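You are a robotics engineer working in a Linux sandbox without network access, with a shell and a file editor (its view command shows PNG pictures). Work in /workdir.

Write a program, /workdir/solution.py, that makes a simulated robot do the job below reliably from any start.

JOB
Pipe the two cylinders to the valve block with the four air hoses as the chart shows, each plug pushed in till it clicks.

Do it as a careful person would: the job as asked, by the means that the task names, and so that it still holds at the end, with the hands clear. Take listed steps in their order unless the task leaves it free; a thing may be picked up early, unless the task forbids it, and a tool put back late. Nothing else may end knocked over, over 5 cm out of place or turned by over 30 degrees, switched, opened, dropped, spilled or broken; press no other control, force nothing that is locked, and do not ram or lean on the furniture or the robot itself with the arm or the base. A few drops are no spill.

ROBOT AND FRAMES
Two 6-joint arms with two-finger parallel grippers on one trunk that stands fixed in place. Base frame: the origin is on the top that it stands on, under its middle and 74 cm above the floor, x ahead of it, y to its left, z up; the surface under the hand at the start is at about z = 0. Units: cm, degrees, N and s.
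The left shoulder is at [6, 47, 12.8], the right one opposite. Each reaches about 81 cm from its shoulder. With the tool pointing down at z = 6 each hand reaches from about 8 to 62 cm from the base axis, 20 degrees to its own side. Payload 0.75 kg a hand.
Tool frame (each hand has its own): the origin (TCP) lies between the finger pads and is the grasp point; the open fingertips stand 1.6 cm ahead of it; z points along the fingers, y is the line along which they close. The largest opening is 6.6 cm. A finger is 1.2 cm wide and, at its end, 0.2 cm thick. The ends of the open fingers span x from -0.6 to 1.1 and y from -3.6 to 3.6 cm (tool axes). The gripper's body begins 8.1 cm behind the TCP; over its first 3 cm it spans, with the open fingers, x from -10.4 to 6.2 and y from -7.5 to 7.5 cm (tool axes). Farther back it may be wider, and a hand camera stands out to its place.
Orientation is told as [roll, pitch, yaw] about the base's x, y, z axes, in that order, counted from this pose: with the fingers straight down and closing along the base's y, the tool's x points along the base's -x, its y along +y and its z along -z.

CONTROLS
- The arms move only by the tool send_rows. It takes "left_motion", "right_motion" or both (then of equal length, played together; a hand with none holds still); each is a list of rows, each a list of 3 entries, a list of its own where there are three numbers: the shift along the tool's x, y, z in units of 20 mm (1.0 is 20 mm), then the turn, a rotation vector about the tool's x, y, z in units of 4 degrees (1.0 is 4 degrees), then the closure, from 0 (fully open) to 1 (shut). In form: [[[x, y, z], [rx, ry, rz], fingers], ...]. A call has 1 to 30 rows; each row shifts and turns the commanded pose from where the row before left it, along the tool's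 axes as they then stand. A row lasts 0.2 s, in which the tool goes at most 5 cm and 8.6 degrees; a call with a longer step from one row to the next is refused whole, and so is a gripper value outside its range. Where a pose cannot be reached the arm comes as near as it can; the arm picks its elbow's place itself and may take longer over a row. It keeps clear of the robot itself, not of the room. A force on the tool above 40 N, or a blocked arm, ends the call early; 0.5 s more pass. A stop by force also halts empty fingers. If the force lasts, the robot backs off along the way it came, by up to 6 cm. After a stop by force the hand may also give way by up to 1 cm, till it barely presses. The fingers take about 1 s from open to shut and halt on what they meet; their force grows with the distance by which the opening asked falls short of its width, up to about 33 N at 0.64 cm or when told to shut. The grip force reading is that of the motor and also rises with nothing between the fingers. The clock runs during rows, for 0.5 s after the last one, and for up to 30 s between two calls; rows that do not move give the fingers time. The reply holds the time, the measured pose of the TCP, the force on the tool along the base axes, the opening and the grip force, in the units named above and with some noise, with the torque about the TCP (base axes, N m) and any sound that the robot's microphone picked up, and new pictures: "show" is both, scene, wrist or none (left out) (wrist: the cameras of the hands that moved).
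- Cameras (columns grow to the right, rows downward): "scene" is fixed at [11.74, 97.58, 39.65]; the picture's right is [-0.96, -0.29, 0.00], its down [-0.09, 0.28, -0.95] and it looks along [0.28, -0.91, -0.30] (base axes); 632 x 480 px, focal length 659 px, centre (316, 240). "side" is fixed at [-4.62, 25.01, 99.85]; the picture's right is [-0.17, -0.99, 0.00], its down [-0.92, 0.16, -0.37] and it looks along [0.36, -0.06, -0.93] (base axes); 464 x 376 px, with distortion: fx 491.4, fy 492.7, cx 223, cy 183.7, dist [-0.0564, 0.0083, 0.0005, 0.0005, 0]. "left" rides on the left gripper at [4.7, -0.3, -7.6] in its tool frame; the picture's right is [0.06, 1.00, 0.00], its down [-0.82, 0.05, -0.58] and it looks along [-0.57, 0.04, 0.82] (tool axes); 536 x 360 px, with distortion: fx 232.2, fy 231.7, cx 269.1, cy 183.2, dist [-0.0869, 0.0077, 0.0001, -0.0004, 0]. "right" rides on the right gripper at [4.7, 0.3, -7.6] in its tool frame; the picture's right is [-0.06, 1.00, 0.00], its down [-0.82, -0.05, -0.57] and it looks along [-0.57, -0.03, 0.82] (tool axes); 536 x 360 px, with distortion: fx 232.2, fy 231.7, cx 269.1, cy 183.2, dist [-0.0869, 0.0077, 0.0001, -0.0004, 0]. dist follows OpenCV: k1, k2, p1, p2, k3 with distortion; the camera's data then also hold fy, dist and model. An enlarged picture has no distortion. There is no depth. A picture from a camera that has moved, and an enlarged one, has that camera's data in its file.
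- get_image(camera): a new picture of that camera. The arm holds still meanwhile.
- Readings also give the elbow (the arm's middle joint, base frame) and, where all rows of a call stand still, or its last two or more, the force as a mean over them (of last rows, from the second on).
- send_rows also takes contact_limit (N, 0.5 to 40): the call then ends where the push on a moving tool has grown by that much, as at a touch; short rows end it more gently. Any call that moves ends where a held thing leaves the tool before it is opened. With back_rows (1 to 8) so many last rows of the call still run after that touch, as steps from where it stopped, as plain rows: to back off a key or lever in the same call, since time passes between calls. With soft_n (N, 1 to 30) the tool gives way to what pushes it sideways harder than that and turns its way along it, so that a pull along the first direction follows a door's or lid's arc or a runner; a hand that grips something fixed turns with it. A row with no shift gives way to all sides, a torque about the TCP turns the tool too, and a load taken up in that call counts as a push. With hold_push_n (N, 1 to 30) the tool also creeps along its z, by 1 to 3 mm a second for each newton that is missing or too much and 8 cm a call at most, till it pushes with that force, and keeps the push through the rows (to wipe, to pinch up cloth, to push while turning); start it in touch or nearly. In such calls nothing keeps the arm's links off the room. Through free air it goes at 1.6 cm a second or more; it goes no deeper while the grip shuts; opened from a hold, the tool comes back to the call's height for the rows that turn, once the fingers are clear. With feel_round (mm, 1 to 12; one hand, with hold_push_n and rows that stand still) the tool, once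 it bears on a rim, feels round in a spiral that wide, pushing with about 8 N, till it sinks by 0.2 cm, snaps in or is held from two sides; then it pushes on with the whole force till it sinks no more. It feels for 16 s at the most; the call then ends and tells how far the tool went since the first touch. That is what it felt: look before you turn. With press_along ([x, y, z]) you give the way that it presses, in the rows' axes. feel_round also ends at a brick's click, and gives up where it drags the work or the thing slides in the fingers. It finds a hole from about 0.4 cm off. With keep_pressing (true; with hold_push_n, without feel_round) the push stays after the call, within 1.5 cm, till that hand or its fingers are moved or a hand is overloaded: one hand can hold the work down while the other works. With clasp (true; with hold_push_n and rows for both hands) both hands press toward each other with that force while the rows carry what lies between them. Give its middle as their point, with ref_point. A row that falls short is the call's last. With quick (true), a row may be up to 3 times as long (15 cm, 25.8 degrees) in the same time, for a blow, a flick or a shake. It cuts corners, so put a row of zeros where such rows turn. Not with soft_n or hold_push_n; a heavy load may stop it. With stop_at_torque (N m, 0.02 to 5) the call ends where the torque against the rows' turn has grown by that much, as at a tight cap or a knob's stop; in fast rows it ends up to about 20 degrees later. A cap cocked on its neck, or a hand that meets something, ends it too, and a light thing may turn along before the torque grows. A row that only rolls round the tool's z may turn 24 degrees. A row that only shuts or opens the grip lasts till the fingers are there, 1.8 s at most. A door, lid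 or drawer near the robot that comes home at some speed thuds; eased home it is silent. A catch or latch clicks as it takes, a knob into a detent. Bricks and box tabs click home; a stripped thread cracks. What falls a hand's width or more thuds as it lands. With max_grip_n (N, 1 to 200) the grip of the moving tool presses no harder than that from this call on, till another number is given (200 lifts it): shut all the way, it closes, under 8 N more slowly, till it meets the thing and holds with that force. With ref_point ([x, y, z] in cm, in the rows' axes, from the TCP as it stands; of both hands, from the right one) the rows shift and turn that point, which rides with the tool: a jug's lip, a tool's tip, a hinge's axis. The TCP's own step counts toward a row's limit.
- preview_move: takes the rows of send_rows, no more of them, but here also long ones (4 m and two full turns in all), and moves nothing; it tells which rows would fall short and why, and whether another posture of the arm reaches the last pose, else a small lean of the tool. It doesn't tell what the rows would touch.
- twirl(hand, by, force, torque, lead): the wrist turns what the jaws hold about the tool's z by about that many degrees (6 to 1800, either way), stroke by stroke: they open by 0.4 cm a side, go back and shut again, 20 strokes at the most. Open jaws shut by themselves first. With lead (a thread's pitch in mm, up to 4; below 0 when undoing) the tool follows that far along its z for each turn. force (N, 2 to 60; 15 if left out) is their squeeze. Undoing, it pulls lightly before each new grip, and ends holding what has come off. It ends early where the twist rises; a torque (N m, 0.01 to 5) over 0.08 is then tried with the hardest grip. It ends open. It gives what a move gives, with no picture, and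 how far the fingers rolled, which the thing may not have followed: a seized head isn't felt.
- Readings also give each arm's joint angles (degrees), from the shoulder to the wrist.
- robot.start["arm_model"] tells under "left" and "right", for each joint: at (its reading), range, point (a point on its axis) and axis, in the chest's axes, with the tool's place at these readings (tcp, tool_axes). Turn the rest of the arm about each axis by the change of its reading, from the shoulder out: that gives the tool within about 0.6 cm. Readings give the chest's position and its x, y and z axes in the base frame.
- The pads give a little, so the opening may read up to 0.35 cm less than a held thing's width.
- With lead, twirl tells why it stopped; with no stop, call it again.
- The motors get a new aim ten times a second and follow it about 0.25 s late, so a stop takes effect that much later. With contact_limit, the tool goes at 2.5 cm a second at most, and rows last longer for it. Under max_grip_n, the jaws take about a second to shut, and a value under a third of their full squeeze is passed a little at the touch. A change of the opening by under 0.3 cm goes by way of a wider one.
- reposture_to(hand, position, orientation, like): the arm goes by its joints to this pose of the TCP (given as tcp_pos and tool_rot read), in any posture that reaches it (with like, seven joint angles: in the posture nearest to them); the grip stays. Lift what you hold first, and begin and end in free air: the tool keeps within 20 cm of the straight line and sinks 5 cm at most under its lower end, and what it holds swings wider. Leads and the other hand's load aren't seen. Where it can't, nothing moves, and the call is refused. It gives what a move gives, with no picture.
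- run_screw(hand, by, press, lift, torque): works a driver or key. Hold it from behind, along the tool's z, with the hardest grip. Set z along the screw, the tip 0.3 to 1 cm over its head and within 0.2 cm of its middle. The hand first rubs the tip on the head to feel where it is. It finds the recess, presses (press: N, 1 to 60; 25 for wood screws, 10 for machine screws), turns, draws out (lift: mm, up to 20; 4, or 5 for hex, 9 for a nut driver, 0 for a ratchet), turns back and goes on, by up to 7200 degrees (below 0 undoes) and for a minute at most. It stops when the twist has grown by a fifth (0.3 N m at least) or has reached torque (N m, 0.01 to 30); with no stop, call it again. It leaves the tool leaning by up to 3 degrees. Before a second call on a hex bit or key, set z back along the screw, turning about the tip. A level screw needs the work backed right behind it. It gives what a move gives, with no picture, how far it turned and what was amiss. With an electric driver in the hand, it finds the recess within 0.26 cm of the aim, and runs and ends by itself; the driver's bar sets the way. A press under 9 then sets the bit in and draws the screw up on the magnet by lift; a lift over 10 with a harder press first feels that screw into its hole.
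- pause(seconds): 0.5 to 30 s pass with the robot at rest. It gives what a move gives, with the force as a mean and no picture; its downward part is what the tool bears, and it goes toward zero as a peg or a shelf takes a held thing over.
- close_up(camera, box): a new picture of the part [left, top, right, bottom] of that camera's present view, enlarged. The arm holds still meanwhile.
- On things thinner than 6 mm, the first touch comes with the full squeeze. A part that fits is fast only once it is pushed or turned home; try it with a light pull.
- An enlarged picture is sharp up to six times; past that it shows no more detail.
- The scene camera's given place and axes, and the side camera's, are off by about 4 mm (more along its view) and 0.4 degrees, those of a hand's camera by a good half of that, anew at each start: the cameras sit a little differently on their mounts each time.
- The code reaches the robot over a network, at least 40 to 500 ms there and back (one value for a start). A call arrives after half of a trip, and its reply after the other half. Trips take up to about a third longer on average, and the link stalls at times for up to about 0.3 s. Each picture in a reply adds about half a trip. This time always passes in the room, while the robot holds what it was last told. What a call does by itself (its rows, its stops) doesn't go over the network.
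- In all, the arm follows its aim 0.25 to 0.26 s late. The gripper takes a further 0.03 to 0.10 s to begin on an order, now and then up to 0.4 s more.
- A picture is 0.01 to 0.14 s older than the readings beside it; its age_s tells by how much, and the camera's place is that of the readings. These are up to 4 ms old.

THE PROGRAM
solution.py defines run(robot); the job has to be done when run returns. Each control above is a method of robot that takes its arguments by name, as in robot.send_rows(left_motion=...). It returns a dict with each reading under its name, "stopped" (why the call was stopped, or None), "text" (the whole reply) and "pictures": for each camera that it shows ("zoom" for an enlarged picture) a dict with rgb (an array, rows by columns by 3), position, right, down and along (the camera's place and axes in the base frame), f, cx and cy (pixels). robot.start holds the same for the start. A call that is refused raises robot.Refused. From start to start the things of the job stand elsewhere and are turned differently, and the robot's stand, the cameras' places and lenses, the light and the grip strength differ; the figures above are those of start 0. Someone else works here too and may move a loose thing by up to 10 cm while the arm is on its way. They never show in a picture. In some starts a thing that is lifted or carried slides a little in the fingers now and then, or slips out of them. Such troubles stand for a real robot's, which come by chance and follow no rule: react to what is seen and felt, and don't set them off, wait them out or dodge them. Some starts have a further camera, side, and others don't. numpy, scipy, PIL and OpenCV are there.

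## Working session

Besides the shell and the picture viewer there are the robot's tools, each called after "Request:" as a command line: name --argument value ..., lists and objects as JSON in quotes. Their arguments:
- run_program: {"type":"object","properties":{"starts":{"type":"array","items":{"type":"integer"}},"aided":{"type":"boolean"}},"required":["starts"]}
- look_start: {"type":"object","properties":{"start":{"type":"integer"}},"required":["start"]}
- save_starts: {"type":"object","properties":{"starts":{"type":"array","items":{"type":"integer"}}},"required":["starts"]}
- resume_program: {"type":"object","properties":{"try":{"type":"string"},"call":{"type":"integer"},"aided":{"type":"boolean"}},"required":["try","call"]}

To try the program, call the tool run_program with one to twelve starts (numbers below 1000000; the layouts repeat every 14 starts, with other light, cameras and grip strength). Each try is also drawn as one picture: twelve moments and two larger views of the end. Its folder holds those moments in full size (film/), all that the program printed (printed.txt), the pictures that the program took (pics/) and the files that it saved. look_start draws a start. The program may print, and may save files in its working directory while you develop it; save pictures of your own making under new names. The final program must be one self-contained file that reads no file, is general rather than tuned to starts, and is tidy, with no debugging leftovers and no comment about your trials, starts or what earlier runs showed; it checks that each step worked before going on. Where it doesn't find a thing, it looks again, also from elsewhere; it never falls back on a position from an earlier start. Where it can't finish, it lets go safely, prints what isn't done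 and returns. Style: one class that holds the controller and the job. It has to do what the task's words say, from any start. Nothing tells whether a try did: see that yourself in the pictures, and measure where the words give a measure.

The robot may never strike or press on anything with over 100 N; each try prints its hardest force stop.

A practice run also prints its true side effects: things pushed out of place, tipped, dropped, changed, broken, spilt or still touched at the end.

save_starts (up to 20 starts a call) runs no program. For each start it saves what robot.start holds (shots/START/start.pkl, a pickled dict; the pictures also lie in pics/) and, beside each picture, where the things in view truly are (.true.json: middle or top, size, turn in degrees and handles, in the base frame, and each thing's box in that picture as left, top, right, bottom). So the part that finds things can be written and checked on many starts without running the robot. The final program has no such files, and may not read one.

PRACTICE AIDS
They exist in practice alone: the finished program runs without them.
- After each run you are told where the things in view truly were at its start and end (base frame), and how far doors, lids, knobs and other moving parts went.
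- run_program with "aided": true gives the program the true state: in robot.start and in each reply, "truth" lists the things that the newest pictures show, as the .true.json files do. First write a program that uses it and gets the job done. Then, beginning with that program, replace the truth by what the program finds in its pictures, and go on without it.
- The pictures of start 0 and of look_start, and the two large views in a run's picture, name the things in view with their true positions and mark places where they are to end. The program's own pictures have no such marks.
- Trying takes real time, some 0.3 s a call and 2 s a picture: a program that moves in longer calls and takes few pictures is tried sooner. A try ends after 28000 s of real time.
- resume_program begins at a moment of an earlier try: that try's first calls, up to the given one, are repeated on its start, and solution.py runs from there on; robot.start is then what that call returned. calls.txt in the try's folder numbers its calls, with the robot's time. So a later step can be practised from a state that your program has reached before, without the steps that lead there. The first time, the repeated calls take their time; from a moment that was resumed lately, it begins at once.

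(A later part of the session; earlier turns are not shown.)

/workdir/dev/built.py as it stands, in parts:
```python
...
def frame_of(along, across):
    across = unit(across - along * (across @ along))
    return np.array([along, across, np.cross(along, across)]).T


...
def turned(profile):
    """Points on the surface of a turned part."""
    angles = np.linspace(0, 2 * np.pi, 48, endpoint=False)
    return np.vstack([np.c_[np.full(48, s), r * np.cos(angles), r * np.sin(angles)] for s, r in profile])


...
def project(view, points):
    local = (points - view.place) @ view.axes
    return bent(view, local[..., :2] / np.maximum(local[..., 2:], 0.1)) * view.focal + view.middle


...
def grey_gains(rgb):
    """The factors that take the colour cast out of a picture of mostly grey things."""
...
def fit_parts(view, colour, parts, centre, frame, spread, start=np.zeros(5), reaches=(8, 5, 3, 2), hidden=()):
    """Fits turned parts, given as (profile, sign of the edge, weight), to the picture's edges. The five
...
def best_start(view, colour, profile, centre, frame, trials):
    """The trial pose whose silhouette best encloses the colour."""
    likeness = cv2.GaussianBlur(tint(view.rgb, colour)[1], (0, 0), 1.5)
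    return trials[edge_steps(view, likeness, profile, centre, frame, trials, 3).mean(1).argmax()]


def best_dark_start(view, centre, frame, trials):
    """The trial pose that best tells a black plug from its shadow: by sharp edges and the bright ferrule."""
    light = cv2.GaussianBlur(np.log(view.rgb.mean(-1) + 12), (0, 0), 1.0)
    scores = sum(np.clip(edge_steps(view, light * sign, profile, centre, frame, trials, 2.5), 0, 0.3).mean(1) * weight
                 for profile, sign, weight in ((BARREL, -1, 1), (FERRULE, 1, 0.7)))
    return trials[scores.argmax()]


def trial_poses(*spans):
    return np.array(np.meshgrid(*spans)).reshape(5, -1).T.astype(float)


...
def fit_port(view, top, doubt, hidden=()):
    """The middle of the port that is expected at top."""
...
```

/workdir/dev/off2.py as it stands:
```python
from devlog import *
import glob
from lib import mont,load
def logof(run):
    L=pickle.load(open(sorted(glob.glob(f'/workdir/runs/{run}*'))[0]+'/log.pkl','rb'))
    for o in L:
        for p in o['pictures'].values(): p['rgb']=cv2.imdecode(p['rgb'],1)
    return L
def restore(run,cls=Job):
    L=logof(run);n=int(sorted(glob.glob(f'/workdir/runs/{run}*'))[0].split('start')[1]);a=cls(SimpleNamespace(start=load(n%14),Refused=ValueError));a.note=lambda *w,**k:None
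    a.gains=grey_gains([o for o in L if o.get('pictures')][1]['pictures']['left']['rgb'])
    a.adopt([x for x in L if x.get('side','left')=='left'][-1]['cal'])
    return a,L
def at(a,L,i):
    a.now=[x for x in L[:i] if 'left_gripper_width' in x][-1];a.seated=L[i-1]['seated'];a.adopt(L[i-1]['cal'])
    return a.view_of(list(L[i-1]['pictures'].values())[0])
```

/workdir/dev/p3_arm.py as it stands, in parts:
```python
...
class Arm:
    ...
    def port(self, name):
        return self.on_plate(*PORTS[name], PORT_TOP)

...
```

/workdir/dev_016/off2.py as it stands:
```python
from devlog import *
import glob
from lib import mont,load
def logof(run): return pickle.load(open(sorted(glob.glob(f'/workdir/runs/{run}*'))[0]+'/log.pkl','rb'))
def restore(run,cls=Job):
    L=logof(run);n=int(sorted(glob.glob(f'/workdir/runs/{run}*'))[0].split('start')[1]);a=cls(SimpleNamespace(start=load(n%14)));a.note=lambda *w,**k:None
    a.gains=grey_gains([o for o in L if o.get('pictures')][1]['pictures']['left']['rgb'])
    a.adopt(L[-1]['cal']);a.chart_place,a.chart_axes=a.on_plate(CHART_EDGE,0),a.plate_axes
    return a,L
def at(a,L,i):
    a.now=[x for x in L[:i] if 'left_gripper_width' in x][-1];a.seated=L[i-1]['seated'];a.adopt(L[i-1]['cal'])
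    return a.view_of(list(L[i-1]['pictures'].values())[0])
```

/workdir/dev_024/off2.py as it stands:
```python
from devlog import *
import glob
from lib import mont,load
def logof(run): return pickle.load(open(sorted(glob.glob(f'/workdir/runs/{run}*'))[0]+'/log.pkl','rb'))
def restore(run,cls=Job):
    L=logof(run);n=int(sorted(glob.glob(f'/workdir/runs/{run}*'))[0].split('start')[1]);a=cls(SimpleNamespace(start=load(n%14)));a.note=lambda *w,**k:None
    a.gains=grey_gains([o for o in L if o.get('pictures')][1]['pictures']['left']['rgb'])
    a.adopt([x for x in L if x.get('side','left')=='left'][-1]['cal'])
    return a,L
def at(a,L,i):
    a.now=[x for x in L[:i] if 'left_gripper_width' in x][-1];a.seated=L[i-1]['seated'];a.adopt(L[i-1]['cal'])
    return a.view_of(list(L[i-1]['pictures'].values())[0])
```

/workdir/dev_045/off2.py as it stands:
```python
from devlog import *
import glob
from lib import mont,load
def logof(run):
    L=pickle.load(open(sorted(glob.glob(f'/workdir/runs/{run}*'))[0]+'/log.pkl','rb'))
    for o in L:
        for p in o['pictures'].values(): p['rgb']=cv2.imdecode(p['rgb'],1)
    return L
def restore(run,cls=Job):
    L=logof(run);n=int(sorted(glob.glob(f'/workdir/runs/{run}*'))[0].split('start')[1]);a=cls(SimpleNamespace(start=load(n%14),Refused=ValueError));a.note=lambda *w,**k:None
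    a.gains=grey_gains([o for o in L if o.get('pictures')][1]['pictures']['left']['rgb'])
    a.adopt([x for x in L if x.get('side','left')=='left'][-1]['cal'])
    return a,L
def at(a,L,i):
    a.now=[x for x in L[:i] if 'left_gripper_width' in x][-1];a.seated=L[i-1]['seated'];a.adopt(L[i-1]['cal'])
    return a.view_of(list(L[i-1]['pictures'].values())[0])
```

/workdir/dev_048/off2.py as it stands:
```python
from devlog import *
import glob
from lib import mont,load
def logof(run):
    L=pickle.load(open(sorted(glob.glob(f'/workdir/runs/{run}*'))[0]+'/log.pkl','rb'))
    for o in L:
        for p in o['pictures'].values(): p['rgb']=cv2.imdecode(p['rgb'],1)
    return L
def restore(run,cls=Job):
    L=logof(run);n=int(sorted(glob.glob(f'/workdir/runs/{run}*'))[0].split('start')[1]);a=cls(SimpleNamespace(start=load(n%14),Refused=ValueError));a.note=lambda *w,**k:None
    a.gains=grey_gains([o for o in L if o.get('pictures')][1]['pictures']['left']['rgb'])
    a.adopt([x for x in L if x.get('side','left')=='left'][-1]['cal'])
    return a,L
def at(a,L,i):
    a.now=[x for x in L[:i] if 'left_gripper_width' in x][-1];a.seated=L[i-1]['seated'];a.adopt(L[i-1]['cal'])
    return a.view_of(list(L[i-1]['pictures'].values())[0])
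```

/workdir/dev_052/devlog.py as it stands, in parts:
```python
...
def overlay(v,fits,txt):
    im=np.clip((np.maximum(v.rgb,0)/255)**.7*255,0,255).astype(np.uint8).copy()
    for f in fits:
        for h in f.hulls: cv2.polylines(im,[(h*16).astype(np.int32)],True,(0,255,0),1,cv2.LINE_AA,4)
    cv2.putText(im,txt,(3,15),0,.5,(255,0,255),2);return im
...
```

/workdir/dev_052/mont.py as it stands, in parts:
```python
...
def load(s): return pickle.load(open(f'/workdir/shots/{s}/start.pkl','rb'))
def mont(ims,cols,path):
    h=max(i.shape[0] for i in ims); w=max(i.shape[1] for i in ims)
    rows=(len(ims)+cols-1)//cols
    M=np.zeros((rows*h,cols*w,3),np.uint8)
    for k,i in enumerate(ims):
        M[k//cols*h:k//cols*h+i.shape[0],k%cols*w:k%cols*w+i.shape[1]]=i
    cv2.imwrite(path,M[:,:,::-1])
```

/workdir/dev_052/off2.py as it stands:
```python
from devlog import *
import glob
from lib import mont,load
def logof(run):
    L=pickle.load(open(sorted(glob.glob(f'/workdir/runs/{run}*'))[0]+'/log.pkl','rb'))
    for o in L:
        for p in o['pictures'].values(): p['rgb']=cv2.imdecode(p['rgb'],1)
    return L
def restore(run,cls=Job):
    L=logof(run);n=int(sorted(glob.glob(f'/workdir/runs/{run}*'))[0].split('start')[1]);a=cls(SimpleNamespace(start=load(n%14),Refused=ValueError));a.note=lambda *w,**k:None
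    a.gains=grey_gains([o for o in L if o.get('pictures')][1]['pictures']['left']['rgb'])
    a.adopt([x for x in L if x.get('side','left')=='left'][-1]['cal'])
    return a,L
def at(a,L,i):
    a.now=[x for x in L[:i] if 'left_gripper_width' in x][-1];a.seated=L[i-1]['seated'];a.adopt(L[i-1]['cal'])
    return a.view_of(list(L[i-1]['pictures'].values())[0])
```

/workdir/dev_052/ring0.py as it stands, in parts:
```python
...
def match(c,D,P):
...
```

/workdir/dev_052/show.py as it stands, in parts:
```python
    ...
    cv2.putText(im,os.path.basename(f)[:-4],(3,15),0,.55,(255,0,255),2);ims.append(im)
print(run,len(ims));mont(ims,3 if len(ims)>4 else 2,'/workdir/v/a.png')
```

```bash
cd /workdir; for r in 124 34 43 48; do echo == $r; grep -B6 -A3 "heard: pop" runs/055_start$r/trace.txt | cut -c1-200; done
```

```text
== 124
325 lead<relax 415.8 [-1.7  16.01  6.81] F [-1.7, -0.9, -0.5] w 1.17   
326 PIC check_hold<take_standing ('red', array([-0.9, 16.5,  5.9]), 2)  
    > held [0.15 0.06 0.01] 57.7 -0.0 [ 0.53  0.33 -0.06  0.98] {'blue'}
327 lead<bear 416.9 [-1.68 16.    6.83] F [-2.3, -0.3, -11.0] w 1.17   
328 lead<bear 417.7 [-1.68 16.    6.87] F [-1.6, 1.8, -12.4] w 1.17   
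329 lead<bear 418.4 [-1.66 16.    7.04] F [-4.1, 1.7, -12.6] w 1.17   
330 lead<bear 419.2 [-1.68 15.99  7.49] F [-5.9, 3.9, -4.8] w 1.17   ['heard: pop']
331 lead<relax 420.0 [-1.69 15.99  7.5 ] F [-2.1, -0.6, -1.0] w 1.17   
332 pull_up<replug 420.8 [-1.65 16.21  8.85] F [-1.3, -3.2, 0.4] w 1.17   
333 pull_up<replug 421.5 [-1.62 16.25  9.2 ] F [-0.7, -3.1, -1.8] w 1.17   
== 34
378 lead<relax 423.4 [-1.66 16.01  6.84] F [-1.7, -0.2, 0.1] w 1.18   
379 PIC check_hold<take_standing ('red', array([-0.8, 16.5,  5.9]), 1)  
    > held [0.12 0.05 0.1 ] 57.7 0.2 [0.64 0.41 0.02 0.96] {'blue'}
380 lead<bear 424.4 [-1.67 16.    6.83] F [-3.7, -0.6, -7.3] w 1.18   
381 lead<bear 425.2 [-1.67 16.    6.89] F [-5.6, -2.0, -11.5] w 1.18   
382 lead<bear 425.9 [-1.66 15.98  7.1 ] F [-6.2, 0.2, -13.3] w 1.18   
383 lead<bear 426.7 [-1.65 15.98  7.6 ] F [-8.0, 2.6, -5.1] w 1.17   ['heard: pop']
384 lead<relax 427.4 [-1.66 16.02  7.68] F [-2.1, 0.2, 0.9] w 1.17   
385 pull_up<replug 428.2 [-1.63 16.27  8.86] F [-1.4, -2.7, -0.4] w 1.17   
386 pull_up<replug 429.0 [-1.59 16.42  9.18] F [-0.5, -2.9, -2.5] w 1.17   
== 43
97 PIC check_hold<take_standing ('black', array([  5.7, -16.5,   5.9]), 3)  
    > held [ 0.46 -0.02  0.07] 61.7 -0.0 [ 0.49  0.35 -0.17  0.99] {'blue'}
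98 lead<bear 151.2 [  4.92 -15.96   6.85] F [-2.5, 2.1, -10.3] w 1.18   
99 lead<bear 151.9 [  4.94 -16.01   6.92] F [-2.9, 4.4, -12.9] w 1.18   
100 lead<bear 152.7 [  4.98 -16.03   7.01] F [-2.7, 5.5, -16.6] w 1.18   
101 lead<bear 153.5 [  5.1  -16.14   7.22] F [-1.3, 6.1, -18.2] w 1.17   
102 lead<bear 154.2 [  5.25 -17.55  11.51] F [-0.1, -1.6, -2.9] w 1.14   ['heard: pop']
103 lead<relax 155.3 [  5.19 -17.74  11.62] F [1.0, -2.7, -0.2] w 1.14   
104 pull_up<replug 156.1 [  5.18 -17.73  11.6 ] F [0.1, -1.5, -0.1] w 1.14   
105 pull_up<replug 156.8 [  5.18 -17.72  11.59] F [-0.7, -1.3, 0.2] w 1.14   
== 48
367 PIC check_hold<take_standing ('red', array([-0.8, 16.5,  5.9]), 2)  
    > held [0.   0.03 0.08] 58.4 0.6 [0.63 0.39 0.07 0.98] {'blue'}
368 lead<bear 642.5 [-1.69 16.01  6.74] F [-3.7, 0.3, -8.5] w 1.17   
369 lead<bear 643.6 [-1.69 16.01  6.79] F [-3.3, 1.2, -12.8] w 1.17   
370 lead<bear 644.9 [-1.73 16.02  6.98] F [-4.4, 1.0, -12.2] w 1.17   
371 lead<bear 646.1 [-1.74 15.99  7.33] F [-9.1, 3.0, -6.2] w 1.17   
372 lead<relax 647.2 [-1.72 16.    7.47] F [-1.0, 4.0, 1.8] w 1.17   ['heard: pop']
373 pull_up<replug 648.4 [-1.7 16.2  8.6] F [0.8, -2.6, -1.1] w 1.17   
374 pull_up<replug 649.5 [-1.73 16.23  9.  ] F [0.4, -3.4, -1.3] w 1.17   
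375 PIC check_hold<replug ('red', array([-0.8, 16.6,  8.1]), 5)  
--
431 lead<relax 751.5 [-1.7  16.09  6.92] F [0.0, 0.7, 0.6] w 1.21   
432 PIC check_hold<take_standing ('red', array([-0.8, 16.5,  5.9]), 1)  
    > held [0.13 0.03 0.1 ] 57.4 0.4 [0.63 0.41 0.02 0.98] {'blue'}
433 lead<bear 753.6 [-1.7  16.08  6.91] F [-0.6, -0.2, -9.7] w 1.21   
434 lead<bear 754.7 [-1.7  16.07  6.98] F [-1.2, -0.7, -10.1] w 1.21   
435 lead<bear 755.9 [-1.68 16.07  7.09] F [-4.0, 0.8, -13.0] w 1.21   
436 lead<bear 757.1 [-1.67 16.05  7.56] F [-8.3, 3.4, -5.2] w 1.21   ['heard: pop']
437 lead<relax 758.2 [-1.67 16.07  7.61] F [-3.7, -0.2, 0.6] w 1.21   
438 pull_up<replug 759.5 [-1.63 16.56  8.7 ] F [-0.6, -1.7, -0.9] w 1.21   
439 pull_up<replug 760.8 [-1.56 16.91  9.15] F [-0.1, -3.6, -1.7] w 1.21   
--
493 lead<relax 880.2 [-1.64 16.06  6.93] F [-1.9, -1.3, 0.8] w 1.19   
494 PIC check_hold<take_standing ('red', array([-0.7, 16.5,  5.9]), 2)  
    > held [0.14 0.04 0.19] 59.6 1.5 [0.6  0.38 0.1  0.97] {'blue'}
495 lead<bear 882.2 [-1.65 16.05  6.93] F [-3.1, -1.1, -11.5] w 1.18   
496 lead<bear 883.5 [-1.63 16.04  7.  ] F [-5.0, 2.0, -12.8] w 1.18   
497 lead<bear 884.6 [-1.63 16.06  7.28] F [-4.3, 1.3, -12.3] w 1.18   
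498 lead<bear 885.7 [-1.59 16.07  7.75] F [-8.6, 3.8, -4.9] w 1.18   ['heard: pop']
499 lead<relax 886.9 [-1.58 16.09  7.8 ] F [-3.7, -1.7, -0.8] w 1.18   
500 pull_up<replug 888.0 [-1.48 16.46  9.03] F [-0.1, -3.1, -1.2] w 1.18   
501 pull_up<replug 889.2 [-1.47 16.57  9.3 ] F [0.2, -2.9, -0.9] w 1.18   
```

```bash
cd /workdir/dev; cat > /tmp/z1.py <<'E'
import pickle,sys,numpy as np
L=pickle.load(open('/workdir/runs/055_start113/log.pkl','rb'))
for i,o in enumerate(L,1):
    for t in o.get('truth') or []:
        if t['name'].startswith('black') and t['name'].endswith('plug') and t['centre'][1]<2: print(i,t['centre'],t['tilt'],end='; ')
print()
print(L[168]['text']);print(L[170]['text'])
E
python /tmp/z1.py; grep -i -A12 "end" /workdir/runs/055_start113/printed.txt | head -40; ls /workdir/runs/055_start113
```

```text
1 [33.6, 0.9, 0.7] 90; 2 [33.6, 0.9, 0.7] 90; 3 [33.6, 0.9, 0.7] 90; 4 [33.6, 0.9, 0.7] 90; 5 [33.6, 0.9, 0.7] 90; 6 [33.6, 0.9, 0.7] 90; 7 [33.6, 0.9, 0.7] 90; 8 [33.6, 0.9, 0.7] 90; 9 [33.6, 0.9, 0.7] 90; 10 [33.6, 0.9, 0.7] 90; 11 [33.6, 0.9, 0.7] 90; 12 [33.6, 0.9, 0.7] 90; 13 [33.6, 0.9, 0.7] 90; 14 [33.6, 0.9, 0.7] 90; 15 [33.6, 0.9, 0.7] 90; 16 [33.6, 0.9, 0.7] 90; 17 [33.6, 0.9, 0.7] 90; 18 [33.6, 0.9, 0.7] 90; 19 [33.6, 0.9, 0.7] 90; 20 [33.6, 0.9, 0.7] 90; 21 [33.6, 0.9, 0.7] 90; 22 [33.6, 0.9, 0.7] 90; 23 [33.6, 0.9, 0.7] 90; 24 [33.6, 0.9, 0.7] 90; 25 [33.6, 0.9, 0.7] 90; 26 [33.6, 0.9, 0.7] 90; 27 [33.6, 0.9, 0.7] 90; 28 [33.6, 0.9, 0.7] 90; 29 [33.6, 0.9, 0.7] 90; 30 [33.6, 0.9, 0.7] 90; 31 [33.6, 0.9, 0.7] 90; 32 [33.6, 0.9, 0.7] 90; 33 [33.6, 0.9, 0.7] 90; 34 [33.6, 0.9, 0.7] 90; 35 [33.6, 0.9, 0.7] 90; 36 [33.6, 1.4, 0.7] 90; 37 [33.6, 1.4, 0.7] 90; 40 [22.7, -0.2, 15.2] 1; 41 [22.7, -0.2, 15.2] 1; 42 [24.0, -1.7, 9.0] 1; 43 [24.0, -1.7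, 9.0] 1; 44 [23.8, -1.6, 7.5] 1; 45 [23.8, -1.6, 7.4] 1; 46 [23.7, -1.6, 7.1] 1; 47 [23.7, -1.6, 7.1] 1; 48 [23.8, -1.5, 7.0] 2; 49 [23.9, -1.6, 6.6] 2; 50 [23.9, -1.6, 6.5] 2; 51 [23.9, -1.6, 6.4] 2; 52 [23.9, -1.6, 6.2] 3; 53 [23.9, -1.6, 5.8] 3; 54 [23.9, -1.6, 5.8] 2; 55 [23.9, -1.6, 5.8] 2; 56 [23.9, -1.6, 5.8] 2; 57 [23.9, -1.6, 5.8] 2; 58 [23.9, -1.6, 5.8] 2; 59 [23.9, -1.6, 5.8] 2; 60 [23.9, -1.6, 5.8] 2; 61 [23.9, -1.6, 5.8] 2; 62 [23.9, -1.6, 5.8] 2; 63 [23.9, -1.6, 5.8] 2; 64 [23.9, -1.6, 5.8] 2; 65 [23.9, -1.6, 5.8] 2; 66 [23.9, -1.6, 5.8] 2; 67 [23.9, -1.6, 5.8] 2; 68 [23.9, -1.6, 5.8] 2; 69 [23.9, -1.6, 5.8] 2; 70 [23.9, -1.6, 5.8] 2; 71 [23.9, -1.6, 5.8] 2; 72 [23.9, -1.6, 5.8] 2; 73 [23.9, -1.6, 5.8] 2; 74 [23.9, -1.5, 5.8] 2; 75 [23.9, -1.5, 5.8] 2; 76 [23.9, -1.5, 5.8] 2; 77 [23.9, -1.5, 5.8] 2; 78 [23.9, -1.5, 5.8] 2; 79 [23.9, -1.5, 5.8] 2; 80 [23.9, -1.5, 5.8] 2; 81 [23.9, -1.5, 5.8] 2; 82 [23.9, -1.5, 5.8] 2; 83 [23.9, -1.5, 5.8] 2; 84 [23.9, -1.5, 5.8] 2; 85 [23.9, -1.5, 5.8] 2; 86 [23.9, -1.5, 5.8] 2; 87 [23.9, -1.5, 5.8] 2; 88 [23.9, -1.5, 5.8] 2; 89 [23.9, -1.5, 5.8] 2; 90 [23.9, -1.5, 5.8] 2; 91 [23.9, -1.5, 5.8] 2; 92 [23.9, -1.5, 5.8] 2; 93 [23.9, -1.5, 5.8] 2; 94 [23.9, -1.5, 5.8] 2; 95 [23.9, -1.5, 5.8] 2; 96 [23.9, -1.5, 5.8] 2; 97 [23.9, -1.5, 5.8] 2; 98 [23.9, -1.5, 5.8] 2; 99 [23.9, -1.5, 5.8] 2; 100 [23.9, -1.5, 5.8] 2; 101 [23.9, -1.5, 5.8] 2; 102 [23.9, -1.5, 5.8] 2; 103 [23.9, -1.5, 5.8] 2; 104 [23.9, -1.5, 5.8] 2; 105 [23.9, -1.5, 5.8] 2; 106 [23.9, -1.5, 5.8] 2; 107 [23.9, -1.5, 5.8] 2; 108 [23.9, -1.5, 5.8] 2; 109 [23.9, -1.5, 5.8] 2; 110 [23.9, -1.5, 5.8] 2; 111 [23.9, -1.5, 5.8] 2; 112 [23.9, -1.5, 5.8] 2; 113 [23.9, -1.5, 5.8] 2; 114 [23.9, -1.5, 5.8] 2; 115 [23.9, -1.5, 5.8] 2; 116 [23.9, -1.5, 5.8] 2; 117 [23.9, -1.5, 5.8]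 2; 118 [23.9, -1.5, 5.8] 2; 119 [23.9, -1.5, 5.8] 2; 120 [23.9, -1.5, 5.8] 2; 121 [23.9, -1.5, 5.8] 2; 122 [23.9, -1.5, 5.8] 2; 123 [23.9, -1.5, 5.8] 2; 124 [23.9, -1.5, 5.8] 2; 125 [23.9, -1.5, 5.8] 2; 126 [23.9, -1.5, 5.8] 2; 127 [23.9, -1.5, 5.8] 2; 128 [23.9, -1.5, 5.8] 2; 129 [23.9, -1.5, 5.8] 2; 130 [23.9, -1.5, 5.8] 2; 131 [23.9, -1.5, 5.8] 2; 132 [23.9, -1.5, 5.8] 2; 133 [23.9, -1.5, 5.8] 2; 134 [23.9, -1.5, 5.8] 2; 135 [23.9, -1.5, 5.8] 2; 136 [23.9, -1.5, 5.8] 2; 137 [23.9, -1.5, 5.8] 2; 138 [23.9, -1.5, 5.8] 2; 139 [23.9, -1.5, 5.8] 2; 140 [23.9, -1.5, 5.8] 2; 141 [23.9, -1.5, 5.8] 2; 142 [23.9, -1.5, 5.8] 2; 143 [23.9, -1.5, 5.8] 2; 144 [23.9, -1.5, 5.8] 2; 145 [23.9, -1.5, 5.8] 2; 146 [23.9, -1.5, 5.8] 2; 147 [23.9, -1.5, 5.8] 2; 148 [23.9, -1.5, 5.8] 2; 149 [23.9, -1.5, 5.8] 2; 150 [23.9, -1.5, 5.8] 2; 151 [23.9, -1.5, 5.8] 2; 152 [23.9, -1.5, 5.8] 2; 153 [23.9, -1.5, 5.8] 2; 154 [23.9, -1.5, 5.8] 2; 155 [23.9, -1.5, 5.8] 2; 156 [23.9, -1.5, 5.8] 2; 157 [23.9, -1.5, 5.8] 2; 158 [23.9, -1.5, 5.8] 2; 159 [23.9, -1.5, 5.8] 2; 160 [23.9, -1.5, 5.8] 2; 161 [23.9, -1.5, 5.8] 2; 162 [23.9, -1.5, 5.8] 2; 163 [23.9, -1.5, 5.8] 2; 164 [23.9, -1.5, 5.8] 2; 165 [23.9, -1.5, 5.8] 2; 166 [23.9, -1.5, 5.8] 2; 167 [23.9, -1.5, 5.8] 2; 168 [23.9, -1.5, 5.8] 2; 169 [23.9, -0.9, 6.0] 19; 170 [23.9, -0.9, 6.0] 18; 171 [23.9, -1.4, 6.2] 4; 172 [23.9, -1.4, 6.2] 4; 173 [23.9, -1.4, 6.2] 4; 174 [23.9, -1.4, 6.2] 4; 175 [23.9, -1.4, 6.2] 4; 176 [23.9, -1.4, 6.2] 4; 177 [23.9, -1.4, 6.2] 4; 178 [23.9, -1.4, 6.2] 4; 179 [23.9, -1.4, 6.2] 4; 180 [23.9, -1.4, 6.2] 4; 181 [23.9, -1.4, 6.2] 4; 182 [23.9, -1.4, 6.2] 4; 183 [23.9, -1.4, 6.2] 4; 184 [23.9, -1.4, 6.2] 4; 185 [23.9, -1.4, 6.2] 4; 186 [23.9, -1.4, 6.2] 4; 187 [23.9, -1.4, 6.2] 4; 188 [23.9, -1.4, 6.2] 4; 189 [23.9, -1.4, 6.2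] 4; 190 [23.9, -1.4, 6.2] 4; 191 [23.9, -1.4, 6.2] 4; 192 [23.9, -1.4, 6.2] 4; 193 [23.9, -1.4, 6.2] 4; 194 [23.9, -1.4, 6.2] 4; 195 [23.9, -1.4, 6.2] 4; 196 [23.9, -1.4, 6.2] 4; 197 [23.9, -1.4, 6.2] 4; 198 [23.9, -1.4, 6.2] 4; 199 [23.9, -1.4, 6.2] 4; 200 [23.9, -1.4, 6.2] 4; 201 [23.9, -1.4, 6.2] 4; 202 [23.9, -1.4, 6.2] 4; 203 [23.9, -1.4, 6.2] 4; 204 [23.9, -1.4, 6.2] 4; 205 [23.9, -1.4, 6.2] 3; 206 [23.9, -1.4, 6.2] 3; 207 [23.9, -1.4, 6.2] 3; 208 [23.9, -1.4, 6.2] 3; 209 [23.9, -1.4, 6.2] 3; 210 [23.9, -1.4, 6.2] 3; 211 [23.9, -1.4, 6.2] 3; 212 [23.9, -1.4, 6.2] 3; 213 [23.9, -1.4, 6.2] 3; 214 [23.9, -1.4, 6.2] 3; 215 [23.9, -1.4, 6.2] 3; 216 [23.9, -1.4, 6.2] 3; 217 [23.9, -1.4, 6.2] 3; 218 [23.9, -1.4, 6.2] 3; 219 [23.9, -1.4, 6.2] 3; 220 [23.9, -1.4, 6.2] 3; 221 [23.9, -1.4, 6.2] 3; 222 [23.9, -1.4, 6.2] 3; 223 [23.9, -1.4, 6.2] 3; 224 [23.9, -1.4, 6.2] 3; 225 [23.9, -1.4, 6.2] 3; 226 [23.9, -1.4, 6.2] 3; 227 [23.9, -1.4, 6.2] 3; 228 [23.9, -1.4, 6.2] 3; 229 [23.9, -1.4, 6.2] 3; 230 [23.9, -1.4, 6.2] 3; 231 [23.9, -1.4, 6.2] 3; 232 [23.9, -1.4, 6.2] 3; 233 [23.9, -1.4, 6.2] 3; 234 [23.9, -1.4, 6.2] 3; 235 [23.9, -1.4, 6.2] 3; 236 [23.9, -1.4, 6.2] 3; 237 [23.9, -1.4, 6.2] 3; 238 [23.9, -1.4, 6.2] 3; 239 [23.9, -1.4, 6.2] 3; 240 [23.9, -1.4, 6.2] 3; 241 [23.9, -1.4, 6.2] 3; 242 [23.9, -1.4, 6.2] 3; 243 [23.9, -1.4, 6.2] 3; 244 [23.9, -1.4, 6.2] 3; 245 [23.9, -1.4, 6.2] 3; 246 [23.9, -1.4, 6.2] 3; 247 [23.9, -1.4, 6.2] 3; 248 [23.9, -1.4, 6.2] 3; 249 [23.9, -1.4, 6.2] 3; 250 [23.9, -1.4, 6.2] 3; 251 [23.9, -1.4, 6.2] 3; 252 [23.9, -1.4, 6.2] 3; 253 [23.9, -1.4, 6.2] 3; 254 [23.9, -1.4, 6.2] 3; 255 [23.9, -1.4, 6.2] 3; 256 [23.9, -1.4, 6.2] 3; 257 [23.9, -1.4, 6.2] 3; 258 [23.9, -1.4, 6.2] 3; 259 [23.9, -1.4, 6.2] 3; 260 [23.9, -1.4, 6.2] 3; 261 [23.9, -1.4, 6.2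] 3; 262 [23.9, -1.4, 6.2] 3; 263 [23.9, -1.4, 6.2] 3; 264 [23.9, -1.4, 6.2] 3; 265 [23.9, -1.4, 6.2] 3; 266 [23.9, -1.4, 6.2] 3; 267 [23.9, -1.4, 6.2] 3; 268 [23.9, -1.4, 6.2] 3; 269 [23.9, -1.4, 6.2] 3; 270 [23.9, -1.4, 6.2] 3; 271 [23.9, -1.4, 6.2] 3; 272 [23.9, -1.4, 6.2] 3; 273 [23.9, -1.4, 6.2] 3; 274 [23.9, -1.4, 6.2] 3; 275 [23.9, -1.4, 6.2] 3; 276 [23.9, -1.4, 6.2] 3; 277 [23.9, -1.4, 6.2] 3; 278 [23.9, -1.4, 6.2] 3; 279 [23.9, -1.4, 6.2] 3; 280 [23.9, -1.4, 6.2] 3; 281 [23.9, -1.4, 6.2] 3; 282 [23.9, -1.4, 6.2] 3; 283 [23.9, -1.4, 6.2] 3; 284 [23.9, -1.4, 6.2] 3; 285 [23.9, -1.4, 6.2] 3; 286 [23.9, -1.4, 6.2] 3; 287 [23.9, -1.4, 6.2] 3; 288 [23.9, -1.4, 6.2] 3; 289 [23.9, -1.4, 6.2] 3; 290 [23.9, -1.4, 6.2] 3; 291 [23.9, -1.4, 6.2] 3; 292 [23.9, -1.4, 6.2] 3; 293 [23.9, -1.4, 6.2] 3; 294 [23.9, -1.4, 6.2] 3; 295 [23.9, -1.4, 6.2] 3; 296 [23.9, -1.4, 6.2] 3; 297 [23.9, -1.4, 6.2] 3; 298 [23.9, -1.4, 6.2] 3; 299 [23.9, -1.4, 6.2] 3; 300 [23.9, -1.4, 6.2] 3; 301 [23.9, -1.4, 6.2] 3; 302 [23.9, -1.4, 6.2] 3; 303 [23.9, -1.4, 6.2] 3; 304 [23.9, -1.4, 6.2] 3; 305 [23.9, -1.4, 6.2] 3; 306 [23.9, -1.4, 6.2] 3; 307 [23.9, -1.4, 6.2] 3; 308 [23.9, -1.4, 6.2] 3; 309 [23.9, -1.4, 6.2] 3; 310 [23.9, -1.4, 6.2] 3; 311 [23.9, -1.4, 6.2] 3; 312 [23.9, -1.4, 6.2] 3; 313 [23.9, -1.4, 6.2] 3; 314 [23.9, -1.4, 6.2] 3; 315 [23.9, -1.4, 6.2] 3; 316 [23.9, -1.4, 6.2] 3; 317 [23.9, -1.4, 6.2] 3; 318 [23.9, -1.4, 6.2] 3; 319 [23.9, -1.4, 6.2] 3; 320 [23.9, -1.4, 6.2] 3; 321 [23.9, -1.4, 6.2] 3; 322 [23.9, -1.4, 6.2] 3; 323 [23.9, -1.4, 6.2] 3; 324 [23.9, -1.4, 6.2] 3; 325 [23.9, -1.4, 6.2] 3; 326 [23.9, -1.4, 6.2] 3; 327 [23.9, -1.4, 6.2] 3; 328 [23.9, -1.4, 6.2] 3; 329 [23.9, -1.4, 6.2] 3; 330 [23.9, -1.4, 6.2] 3; 331 [23.9, -1.4, 6.2] 3; 332 [23.9, -1.4, 6.2] 3; 333 [23.9, -1.4, 6.2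] 3; 334 [23.9, -1.4, 6.2] 3; 335 [23.9, -1.4, 6.2] 3; 336 [23.9, -1.4, 6.2] 3; 337 [23.9, -1.4, 6.2] 3; 338 [23.9, -1.4, 6.2] 3; 339 [23.9, -1.4, 6.2] 3; 340 [23.9, -1.4, 6.2] 3; 341 [23.9, -1.4, 6.2] 3; 342 [23.9, -1.4, 6.2] 3; 343 [23.9, -1.4, 6.2] 3; 344 [23.9, -1.4, 6.2] 3; 345 [23.9, -1.4, 6.2] 3; 346 [23.9, -1.4, 6.2] 3; 347 [23.9, -1.4, 6.2] 3; 348 [23.9, -1.4, 6.2] 3; 349 [23.9, -1.4, 6.2] 3; 350 [23.9, -1.4, 6.2] 3; 351 [23.9, -1.4, 6.2] 3; 352 [23.9, -1.4, 6.2] 3; 353 [23.9, -1.4, 6.2] 3; 354 [23.9, -1.4, 6.2] 3; 355 [23.9, -1.4, 6.2] 3; 356 [23.9, -1.4, 6.2] 3; 357 [23.9, -1.4, 6.2] 3; 358 [23.9, -1.4, 6.2] 3; 359 [23.9, -1.4, 6.2] 3; 360 [23.9, -1.4, 6.2] 3; 361 [23.9, -1.4, 6.2] 3; 362 [23.9, -1.4, 6.2] 3; 363 [23.9, -1.4, 6.2] 3; 364 [23.9, -1.4, 6.2] 3; 365 [23.9, -1.4, 6.2] 3; 366 [23.9, -1.4, 6.2] 3; 367 [23.9, -1.4, 6.2] 3; 368 [23.9, -1.4, 6.2] 3; 369 [23.9, -1.4, 6.2] 3; 370 [23.9, -1.4, 6.2] 3; 371 [23.9, -1.4, 6.2] 3; 372 [23.9, -1.4, 6.2] 3; 373 [23.9, -1.4, 6.2] 3; 374 [23.9, -1.4, 6.2] 3; 375 [23.9, -1.4, 6.2] 3; 376 [23.9, -1.4, 6.2] 3; 377 [23.9, -1.4, 6.2] 3; 378 [23.9, -1.4, 6.2] 3; 379 [23.9, -1.4, 6.2] 3; 380 [23.9, -1.4, 6.2] 3; 381 [23.9, -1.4, 6.2] 3; 382 [23.9, -1.4, 6.2] 3; 383 [23.9, -1.4, 6.2] 3; 384 [23.9, -1.4, 6.2] 3; 385 [23.9, -1.4, 6.2] 3; 386 [23.9, -1.4, 6.2] 3; 387 [23.9, -1.4, 6.2] 3; 388 [23.9, -1.4, 6.2] 3; 389 [23.9, -1.4, 6.2] 3; 390 [23.9, -1.4, 6.2] 3; 391 [23.9, -1.4, 6.2] 3; 392 [23.9, -1.4, 6.2] 3; 393 [23.9, -1.4, 6.2] 3; 394 [23.9, -1.4, 6.2] 3; 395 [23.9, -1.4, 6.2] 3; 396 [23.9, -1.4, 6.2] 3; 397 [23.9, -1.4, 6.2] 3; 398 [23.9, -1.4, 6.2] 3; 399 [23.9, -1.4, 6.2] 3; 400 [23.9, -1.4, 6.2] 3; 401 [23.9, -1.4, 6.2] 3; 402 [23.9, -1.4, 6.2] 3; 403 [23.9, -1.4, 6.2] 3; 404 [23.9, -1.4, 6.2] 3; 405 [23.9, -1.4, 6.2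] 3; 406 [23.9, -1.4, 6.2] 3; 407 [23.9, -1.4, 6.2] 3; 408 [23.9, -1.4, 6.2] 3; 409 [23.9, -1.4, 6.2] 3; 410 [23.9, -1.4, 6.2] 3; 411 [23.9, -1.4, 6.2] 3; 412 [23.9, -1.4, 6.2] 3; 413 [23.9, -1.4, 6.2] 3; 414 [23.9, -1.4, 6.2] 3; 415 [23.9, -1.4, 6.2] 3; 416 [23.9, -1.4, 6.2] 3; 417 [23.9, -1.4, 6.2] 3; 418 [23.9, -1.4, 6.2] 3; 419 [23.9, -1.4, 6.2] 3; 420 [23.9, -1.4, 6.2] 3; 421 [23.9, -1.4, 6.2] 3; 422 [23.9, -1.4, 6.2] 3; 423 [23.9, -1.4, 6.2] 3; 424 [23.9, -1.4, 6.2] 3; 425 [23.9, -1.4, 6.2] 3; 426 [23.9, -1.4, 6.2] 3; 427 [23.9, -1.4, 6.2] 3; 428 [23.9, -1.4, 6.2] 3; 429 [23.9, -1.4, 6.2] 3; 430 [23.9, -1.4, 6.2] 3; 431 [23.9, -1.4, 6.2] 3; 432 [23.9, -1.4, 6.2] 3; 433 [23.9, -1.4, 6.2] 3; 434 [23.9, -1.4, 6.2] 3; 435 [23.9, -1.4, 6.2] 3; 436 [23.9, -1.4, 6.2] 3; 437 [23.9, -1.4, 6.2] 3; 438 [23.9, -1.4, 6.2] 3; 439 [23.9, -1.4, 6.2] 3; 440 [23.9, -1.4, 6.2] 3; 441 [23.9, -1.4, 6.2] 3; 
time: 273.5
left_tcp_pos: [20.41, 6.73, 17.89]
left_tool_rot: [-21.8, -28.1, -95.8]
left_ft_force: [-2.7, -0.1, -5.3]
left_wrist_torque: [-0.1, 0.21, -0.2]
left_gripper_width: 6.59
left_gripper_force: 0.2
left_joint angles: [55.0, 8.7, 0.0, 95.4, 36.2, 73.5, -56.2]
left_elbow: [11.84, 38.52, 41.74]
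right_tcp_pos: [24.84, -40.05, 25.02]
right_tool_rot: [0.0, -0.4, 0.1]
right_ft_force: [-0.5, 1.0, 0.0]
right_wrist_torque: [0.02, -0.01, 0.0]
right_gripper_width: 6.62
right_gripper_force: 0.0
right_joint angles: [20.4, -30.0, 0.0, 113.9, -0.2, 95.8, 20.3]
right_elbow: [-3.41, -50.58, 41.92]
left joints allow a turn about the tool's z of: [120.0, -230.0]
chest position: [0.0, -0.0, 12.79]
chest axes: [[1.0, 0.0, 0.0], [0.0, 1.0, 0.0], [0.0, 0.0, 1.0]]
stops so far: 1, the hardest at 40 N
stopped in row 6 (left hand): the force on the tool passed its limit at 40 N (the readings are from after the stop); the commanded pose is now the measured one
time: 278.4
left_tcp_pos: [28.71, 10.58, 23.89]
left_tool_rot: [-2.4, -10.4, -34.0]
left_ft_force: [-1.8, 3.3, -2.2]
left_wrist_torque: [-0.12, -0.03, -0.02]
left_gripper_width: 6.59
left_gripper_force: 0.0
left_joint angles: [59.1, 6.5, 0.0, 80.4, -2.2, 82.6, 24.9]
left_elbow: [10.82, 38.98, 41.8]
right_tcp_pos: [24.84, -40.05, 25.02]
right_tool_rot: [0.0, -0.4, 0.1]
right_ft_force: [0.4, -0.3, 0.2]
right_wrist_torque: [-0.02, 0.01, -0.04]
right_gripper_width: 6.62
right_gripper_force: 0.0
right_joint angles: [20.4, -30.0, 0.0, 113.9, -0.2, 95.8, 20.3]
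right_elbow: [-3.41, -50.58, 41.92]
left joints allow a turn about the tool's z of: [200.0, -150.0]
chest position: [0.0, -0.0, 12.79]
chest axes: [[1.0, 0.0, 0.0], [0.0, 1.0, 0.0], [0.0, 0.0, 1.0]]
heard: pop
stops so far: 1, the hardest at 40 N
calls.txt
film
film.png
fits.pkl
log.pkl
pics
printed.txt
solution.py
trace.txt
```

```bash
cd /workdir/dev; cat > chk_collect.py <<'E'
import sys,re
from off2 import *
out=[]
for d in sorted(glob.glob('/workdir/runs/*/log.pkl')):
    run=d.split('/')[-2]
    tr=open(d.replace('log.pkl','trace.txt')).read().split('\n')
    idx=[(int(tr[i-1].split()[0]),re.match(r'\s+> check (.*?) \[',l).group(1)) for i,l in enumerate(tr) if re.match(r'\s+> check .*? \[',l) and tr[i-1].split()[0].isdigit()]
    if not idx: continue
    L=pickle.load(open(d,'rb'))
    n=int(run.split('start')[1]);a=Job(SimpleNamespace(start=load(n%14),Refused=ValueError))
    first=[o for o in L if o.get('pictures')]
    a.gains=grey_gains(cv2.imdecode(first[0]['pictures']['left']['rgb'],1)) if 'left' in first[0]['pictures'] else np.ones(3)
    for i,name in idx:
        o=L[i-1]
        for p in o['pictures'].values(): p['rgb']=cv2.imdecode(p['rgb'],1)
        v=at(a,L,i);v.rgb=v.rgb.astype(np.float16)
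        row=min((18.3,23.3,28.3),key=lambda r:abs(r-a.origin[0]))
        T=[(t['name'].split()[0],np.array(t['centre'])-[row,15,0],t['tilt']) for t in o.get('truth') or [] if t['name'].endswith('plug') and 'hose' in t['name']]
        T=[t for t in T if np.hypot(*(t[1][:2]-PORTS[name]))<.7]
        out.append(dict(run=run,i=i,name=name,view=v,top=a.port(name),truth=T[0] if T else None))
    print(run,len(idx),flush=True)
pickle.dump(out,open('/tmp/chk.pkl','wb'))
from collections import Counter
print(sorted(Counter((o['truth'][0],round(o['truth'][1][2],1)) if o['truth'] else ('none',0) for o in out).items()))
E
python chk_collect.py | tail -3
```

```text
Traceback (most recent call last):
  File "/workdir/dev/chk_collect.py", line 6, in <module>
    tr=open(d.replace('log.pkl','trace.txt')).read().split('\n')
       ~~~~^^^^^^^^^^^^^^^^^^^^^^^^^^^^^^^^^^
FileNotFoundError: [Errno 2] No such file or directory: '/workdir/runs/002_start0/trace.txt'
```

```bash
cd /workdir/dev; sed -i "s|    run=d.split('/')\[-2\]|    run=d.split('/')[-2]\n    if not os.path.exists(d.replace('log.pkl','trace.txt')): continue|" chk_collect.py; time python chk_collect.py | tail -3
```

```text
055_start54 9
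055_start57 8
[(('black', 5.8), 24), (('black', 5.9), 28), (('black', 6.0), 1), (('black', 6.2), 3), (('blue', 5.8), 1), (('blue', 5.9), 46), (('blue', 6.0), 1), (('none', 0), 65), (('red', 5.8), 3), (('red', 5.9), 49), (('yellow', 5.8), 16), (('yellow', 5.9), 38)]
real	0m13.116s
user	0m6.448s
sys	0m1.635s
```

```bash
cd /workdir/dev; cat > chk_test.py <<'E'
from off2 import *
D=pickle.load(open('/tmp/chk.pkl','rb'))
ims=[];rows=[]
for o in D:
    if not o['truth']: continue
    c,p,tilt=o['truth'];v=o['view'];v.rgb=v.rgb.astype(float);top=o['top']
    frame=frame_of(UP,v.place-top)
    barrel=project(v,top+UP*1.3+turned(BARREL)@-frame.T)
    port=fit_port(v,top,0.3,[cv2.convexHull(barrel.astype(np.float32))])
    fr=frame_of(-UP,np.cross(UP,v.place-top))
    trials=trial_poses(np.arange(-.8,.3,.05),np.arange(-.15,.16,.05),0,0,(-6,-3,0,3,6))
    c0=port.centre+UP*1.4
    st=best_dark_start(v,c0,fr,trials) if c=='black' else best_start(v,c,BARREL,c0,fr,trials)
    f=fit_parts(v,c,((BARREL,1,1),(FERRULE,0,.5)),c0,fr,np.array([1,.1,.01,.1,3]),st,(4,3,2))
    h=(f.centre-port.centre)[2]
    rows.append((c,round(p[2],1),h,f.support,f.metal,port.support,1.4-st[0],o['run'],o['i']))
    if c=='black' and (p[2]>6.05 or len(ims)<9) or abs(h-1.4)>.17:
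        im=overlay(v,[f,port],'');m=project(v,top+UP*1.5).astype(int)
        im=cv2.resize(im[max(m[1]-90,0):m[1]+90,m[0]-60:m[0]+60],(200,300),interpolation=cv2.INTER_CUBIC)
        cv2.putText(im,f'{p[2]:.1f} {h:.2f} {f.support:.2f} {f.metal:.2f}',(2,14),0,.5,(255,0,255),2);ims.append(im)
import collections
G=collections.defaultdict(list)
for r in rows: G[r[:2]].append(r[2:7])
for k in sorted(G): 
    g=np.array(G[k]);print(k,len(g),np.percentile(g[:,0],[0,10,50,90,100]),np.percentile(g[:,4],[0,10,50,90,100]),np.percentile(g[:,1],[0,10,50]))
mont(ims[:32],8,'/workdir/v/a.png')
E
time python chk_test.py
```

```text
('black', 5.8) 24 [1.15 1.16 1.2  1.25 1.25] [1.15 1.15 1.2  1.2  1.25] [0.64 0.68 0.74]
('black', 5.9) 28 [1.09 1.16 1.25 1.28 1.74] [1.15 1.15 1.22 1.25 1.7 ] [0.16 0.62 0.74]
('black', 6.0) 1 [1.2 1.2 1.2 1.2 1.2] [1.15 1.15 1.15 1.15 1.15] [0.59 0.59 0.59]
('black', 6.2) 3 [1.44 1.44 1.46 1.47 1.48] [1.45 1.45 1.45 1.49 1.5 ] [0.64 0.64 0.65]
('blue', 5.8) 1 [1.27 1.27 1.27 1.27 1.27] [1.3 1.3 1.3 1.3 1.3] [0.56 0.56 0.56]
('blue', 5.9) 46 [1.16 1.21 1.28 1.36 1.75] [1.2  1.25 1.3  1.4  1.75] [0.48 0.51 0.57]
('blue', 6.0) 1 [1.4 1.4 1.4 1.4 1.4] [1.4 1.4 1.4 1.4 1.4] [0.63 0.63 0.63]
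('red', 5.8) 3 [1.18 1.18 1.18 1.2  1.21] [1.2  1.2  1.2  1.24 1.25] [0.84 0.84 0.86]
('red', 5.9) 49 [1.15 1.19 1.24 1.33 1.37] [1.15 1.2  1.25 1.35 1.4 ] [0.79 0.8  0.84]
('yellow', 5.8) 16 [1.18 1.2  1.21 1.23 1.23] [1.2  1.2  1.22 1.25 1.25] [0.47 0.58 0.63]
('yellow', 5.9) 38 [1.15 1.2  1.24 1.29 1.34] [1.15 1.2  1.25 1.3  1.35] [0.4  0.56 0.83]
real	0m50.737s
user	0m31.363s
sys	0m5.307s
```

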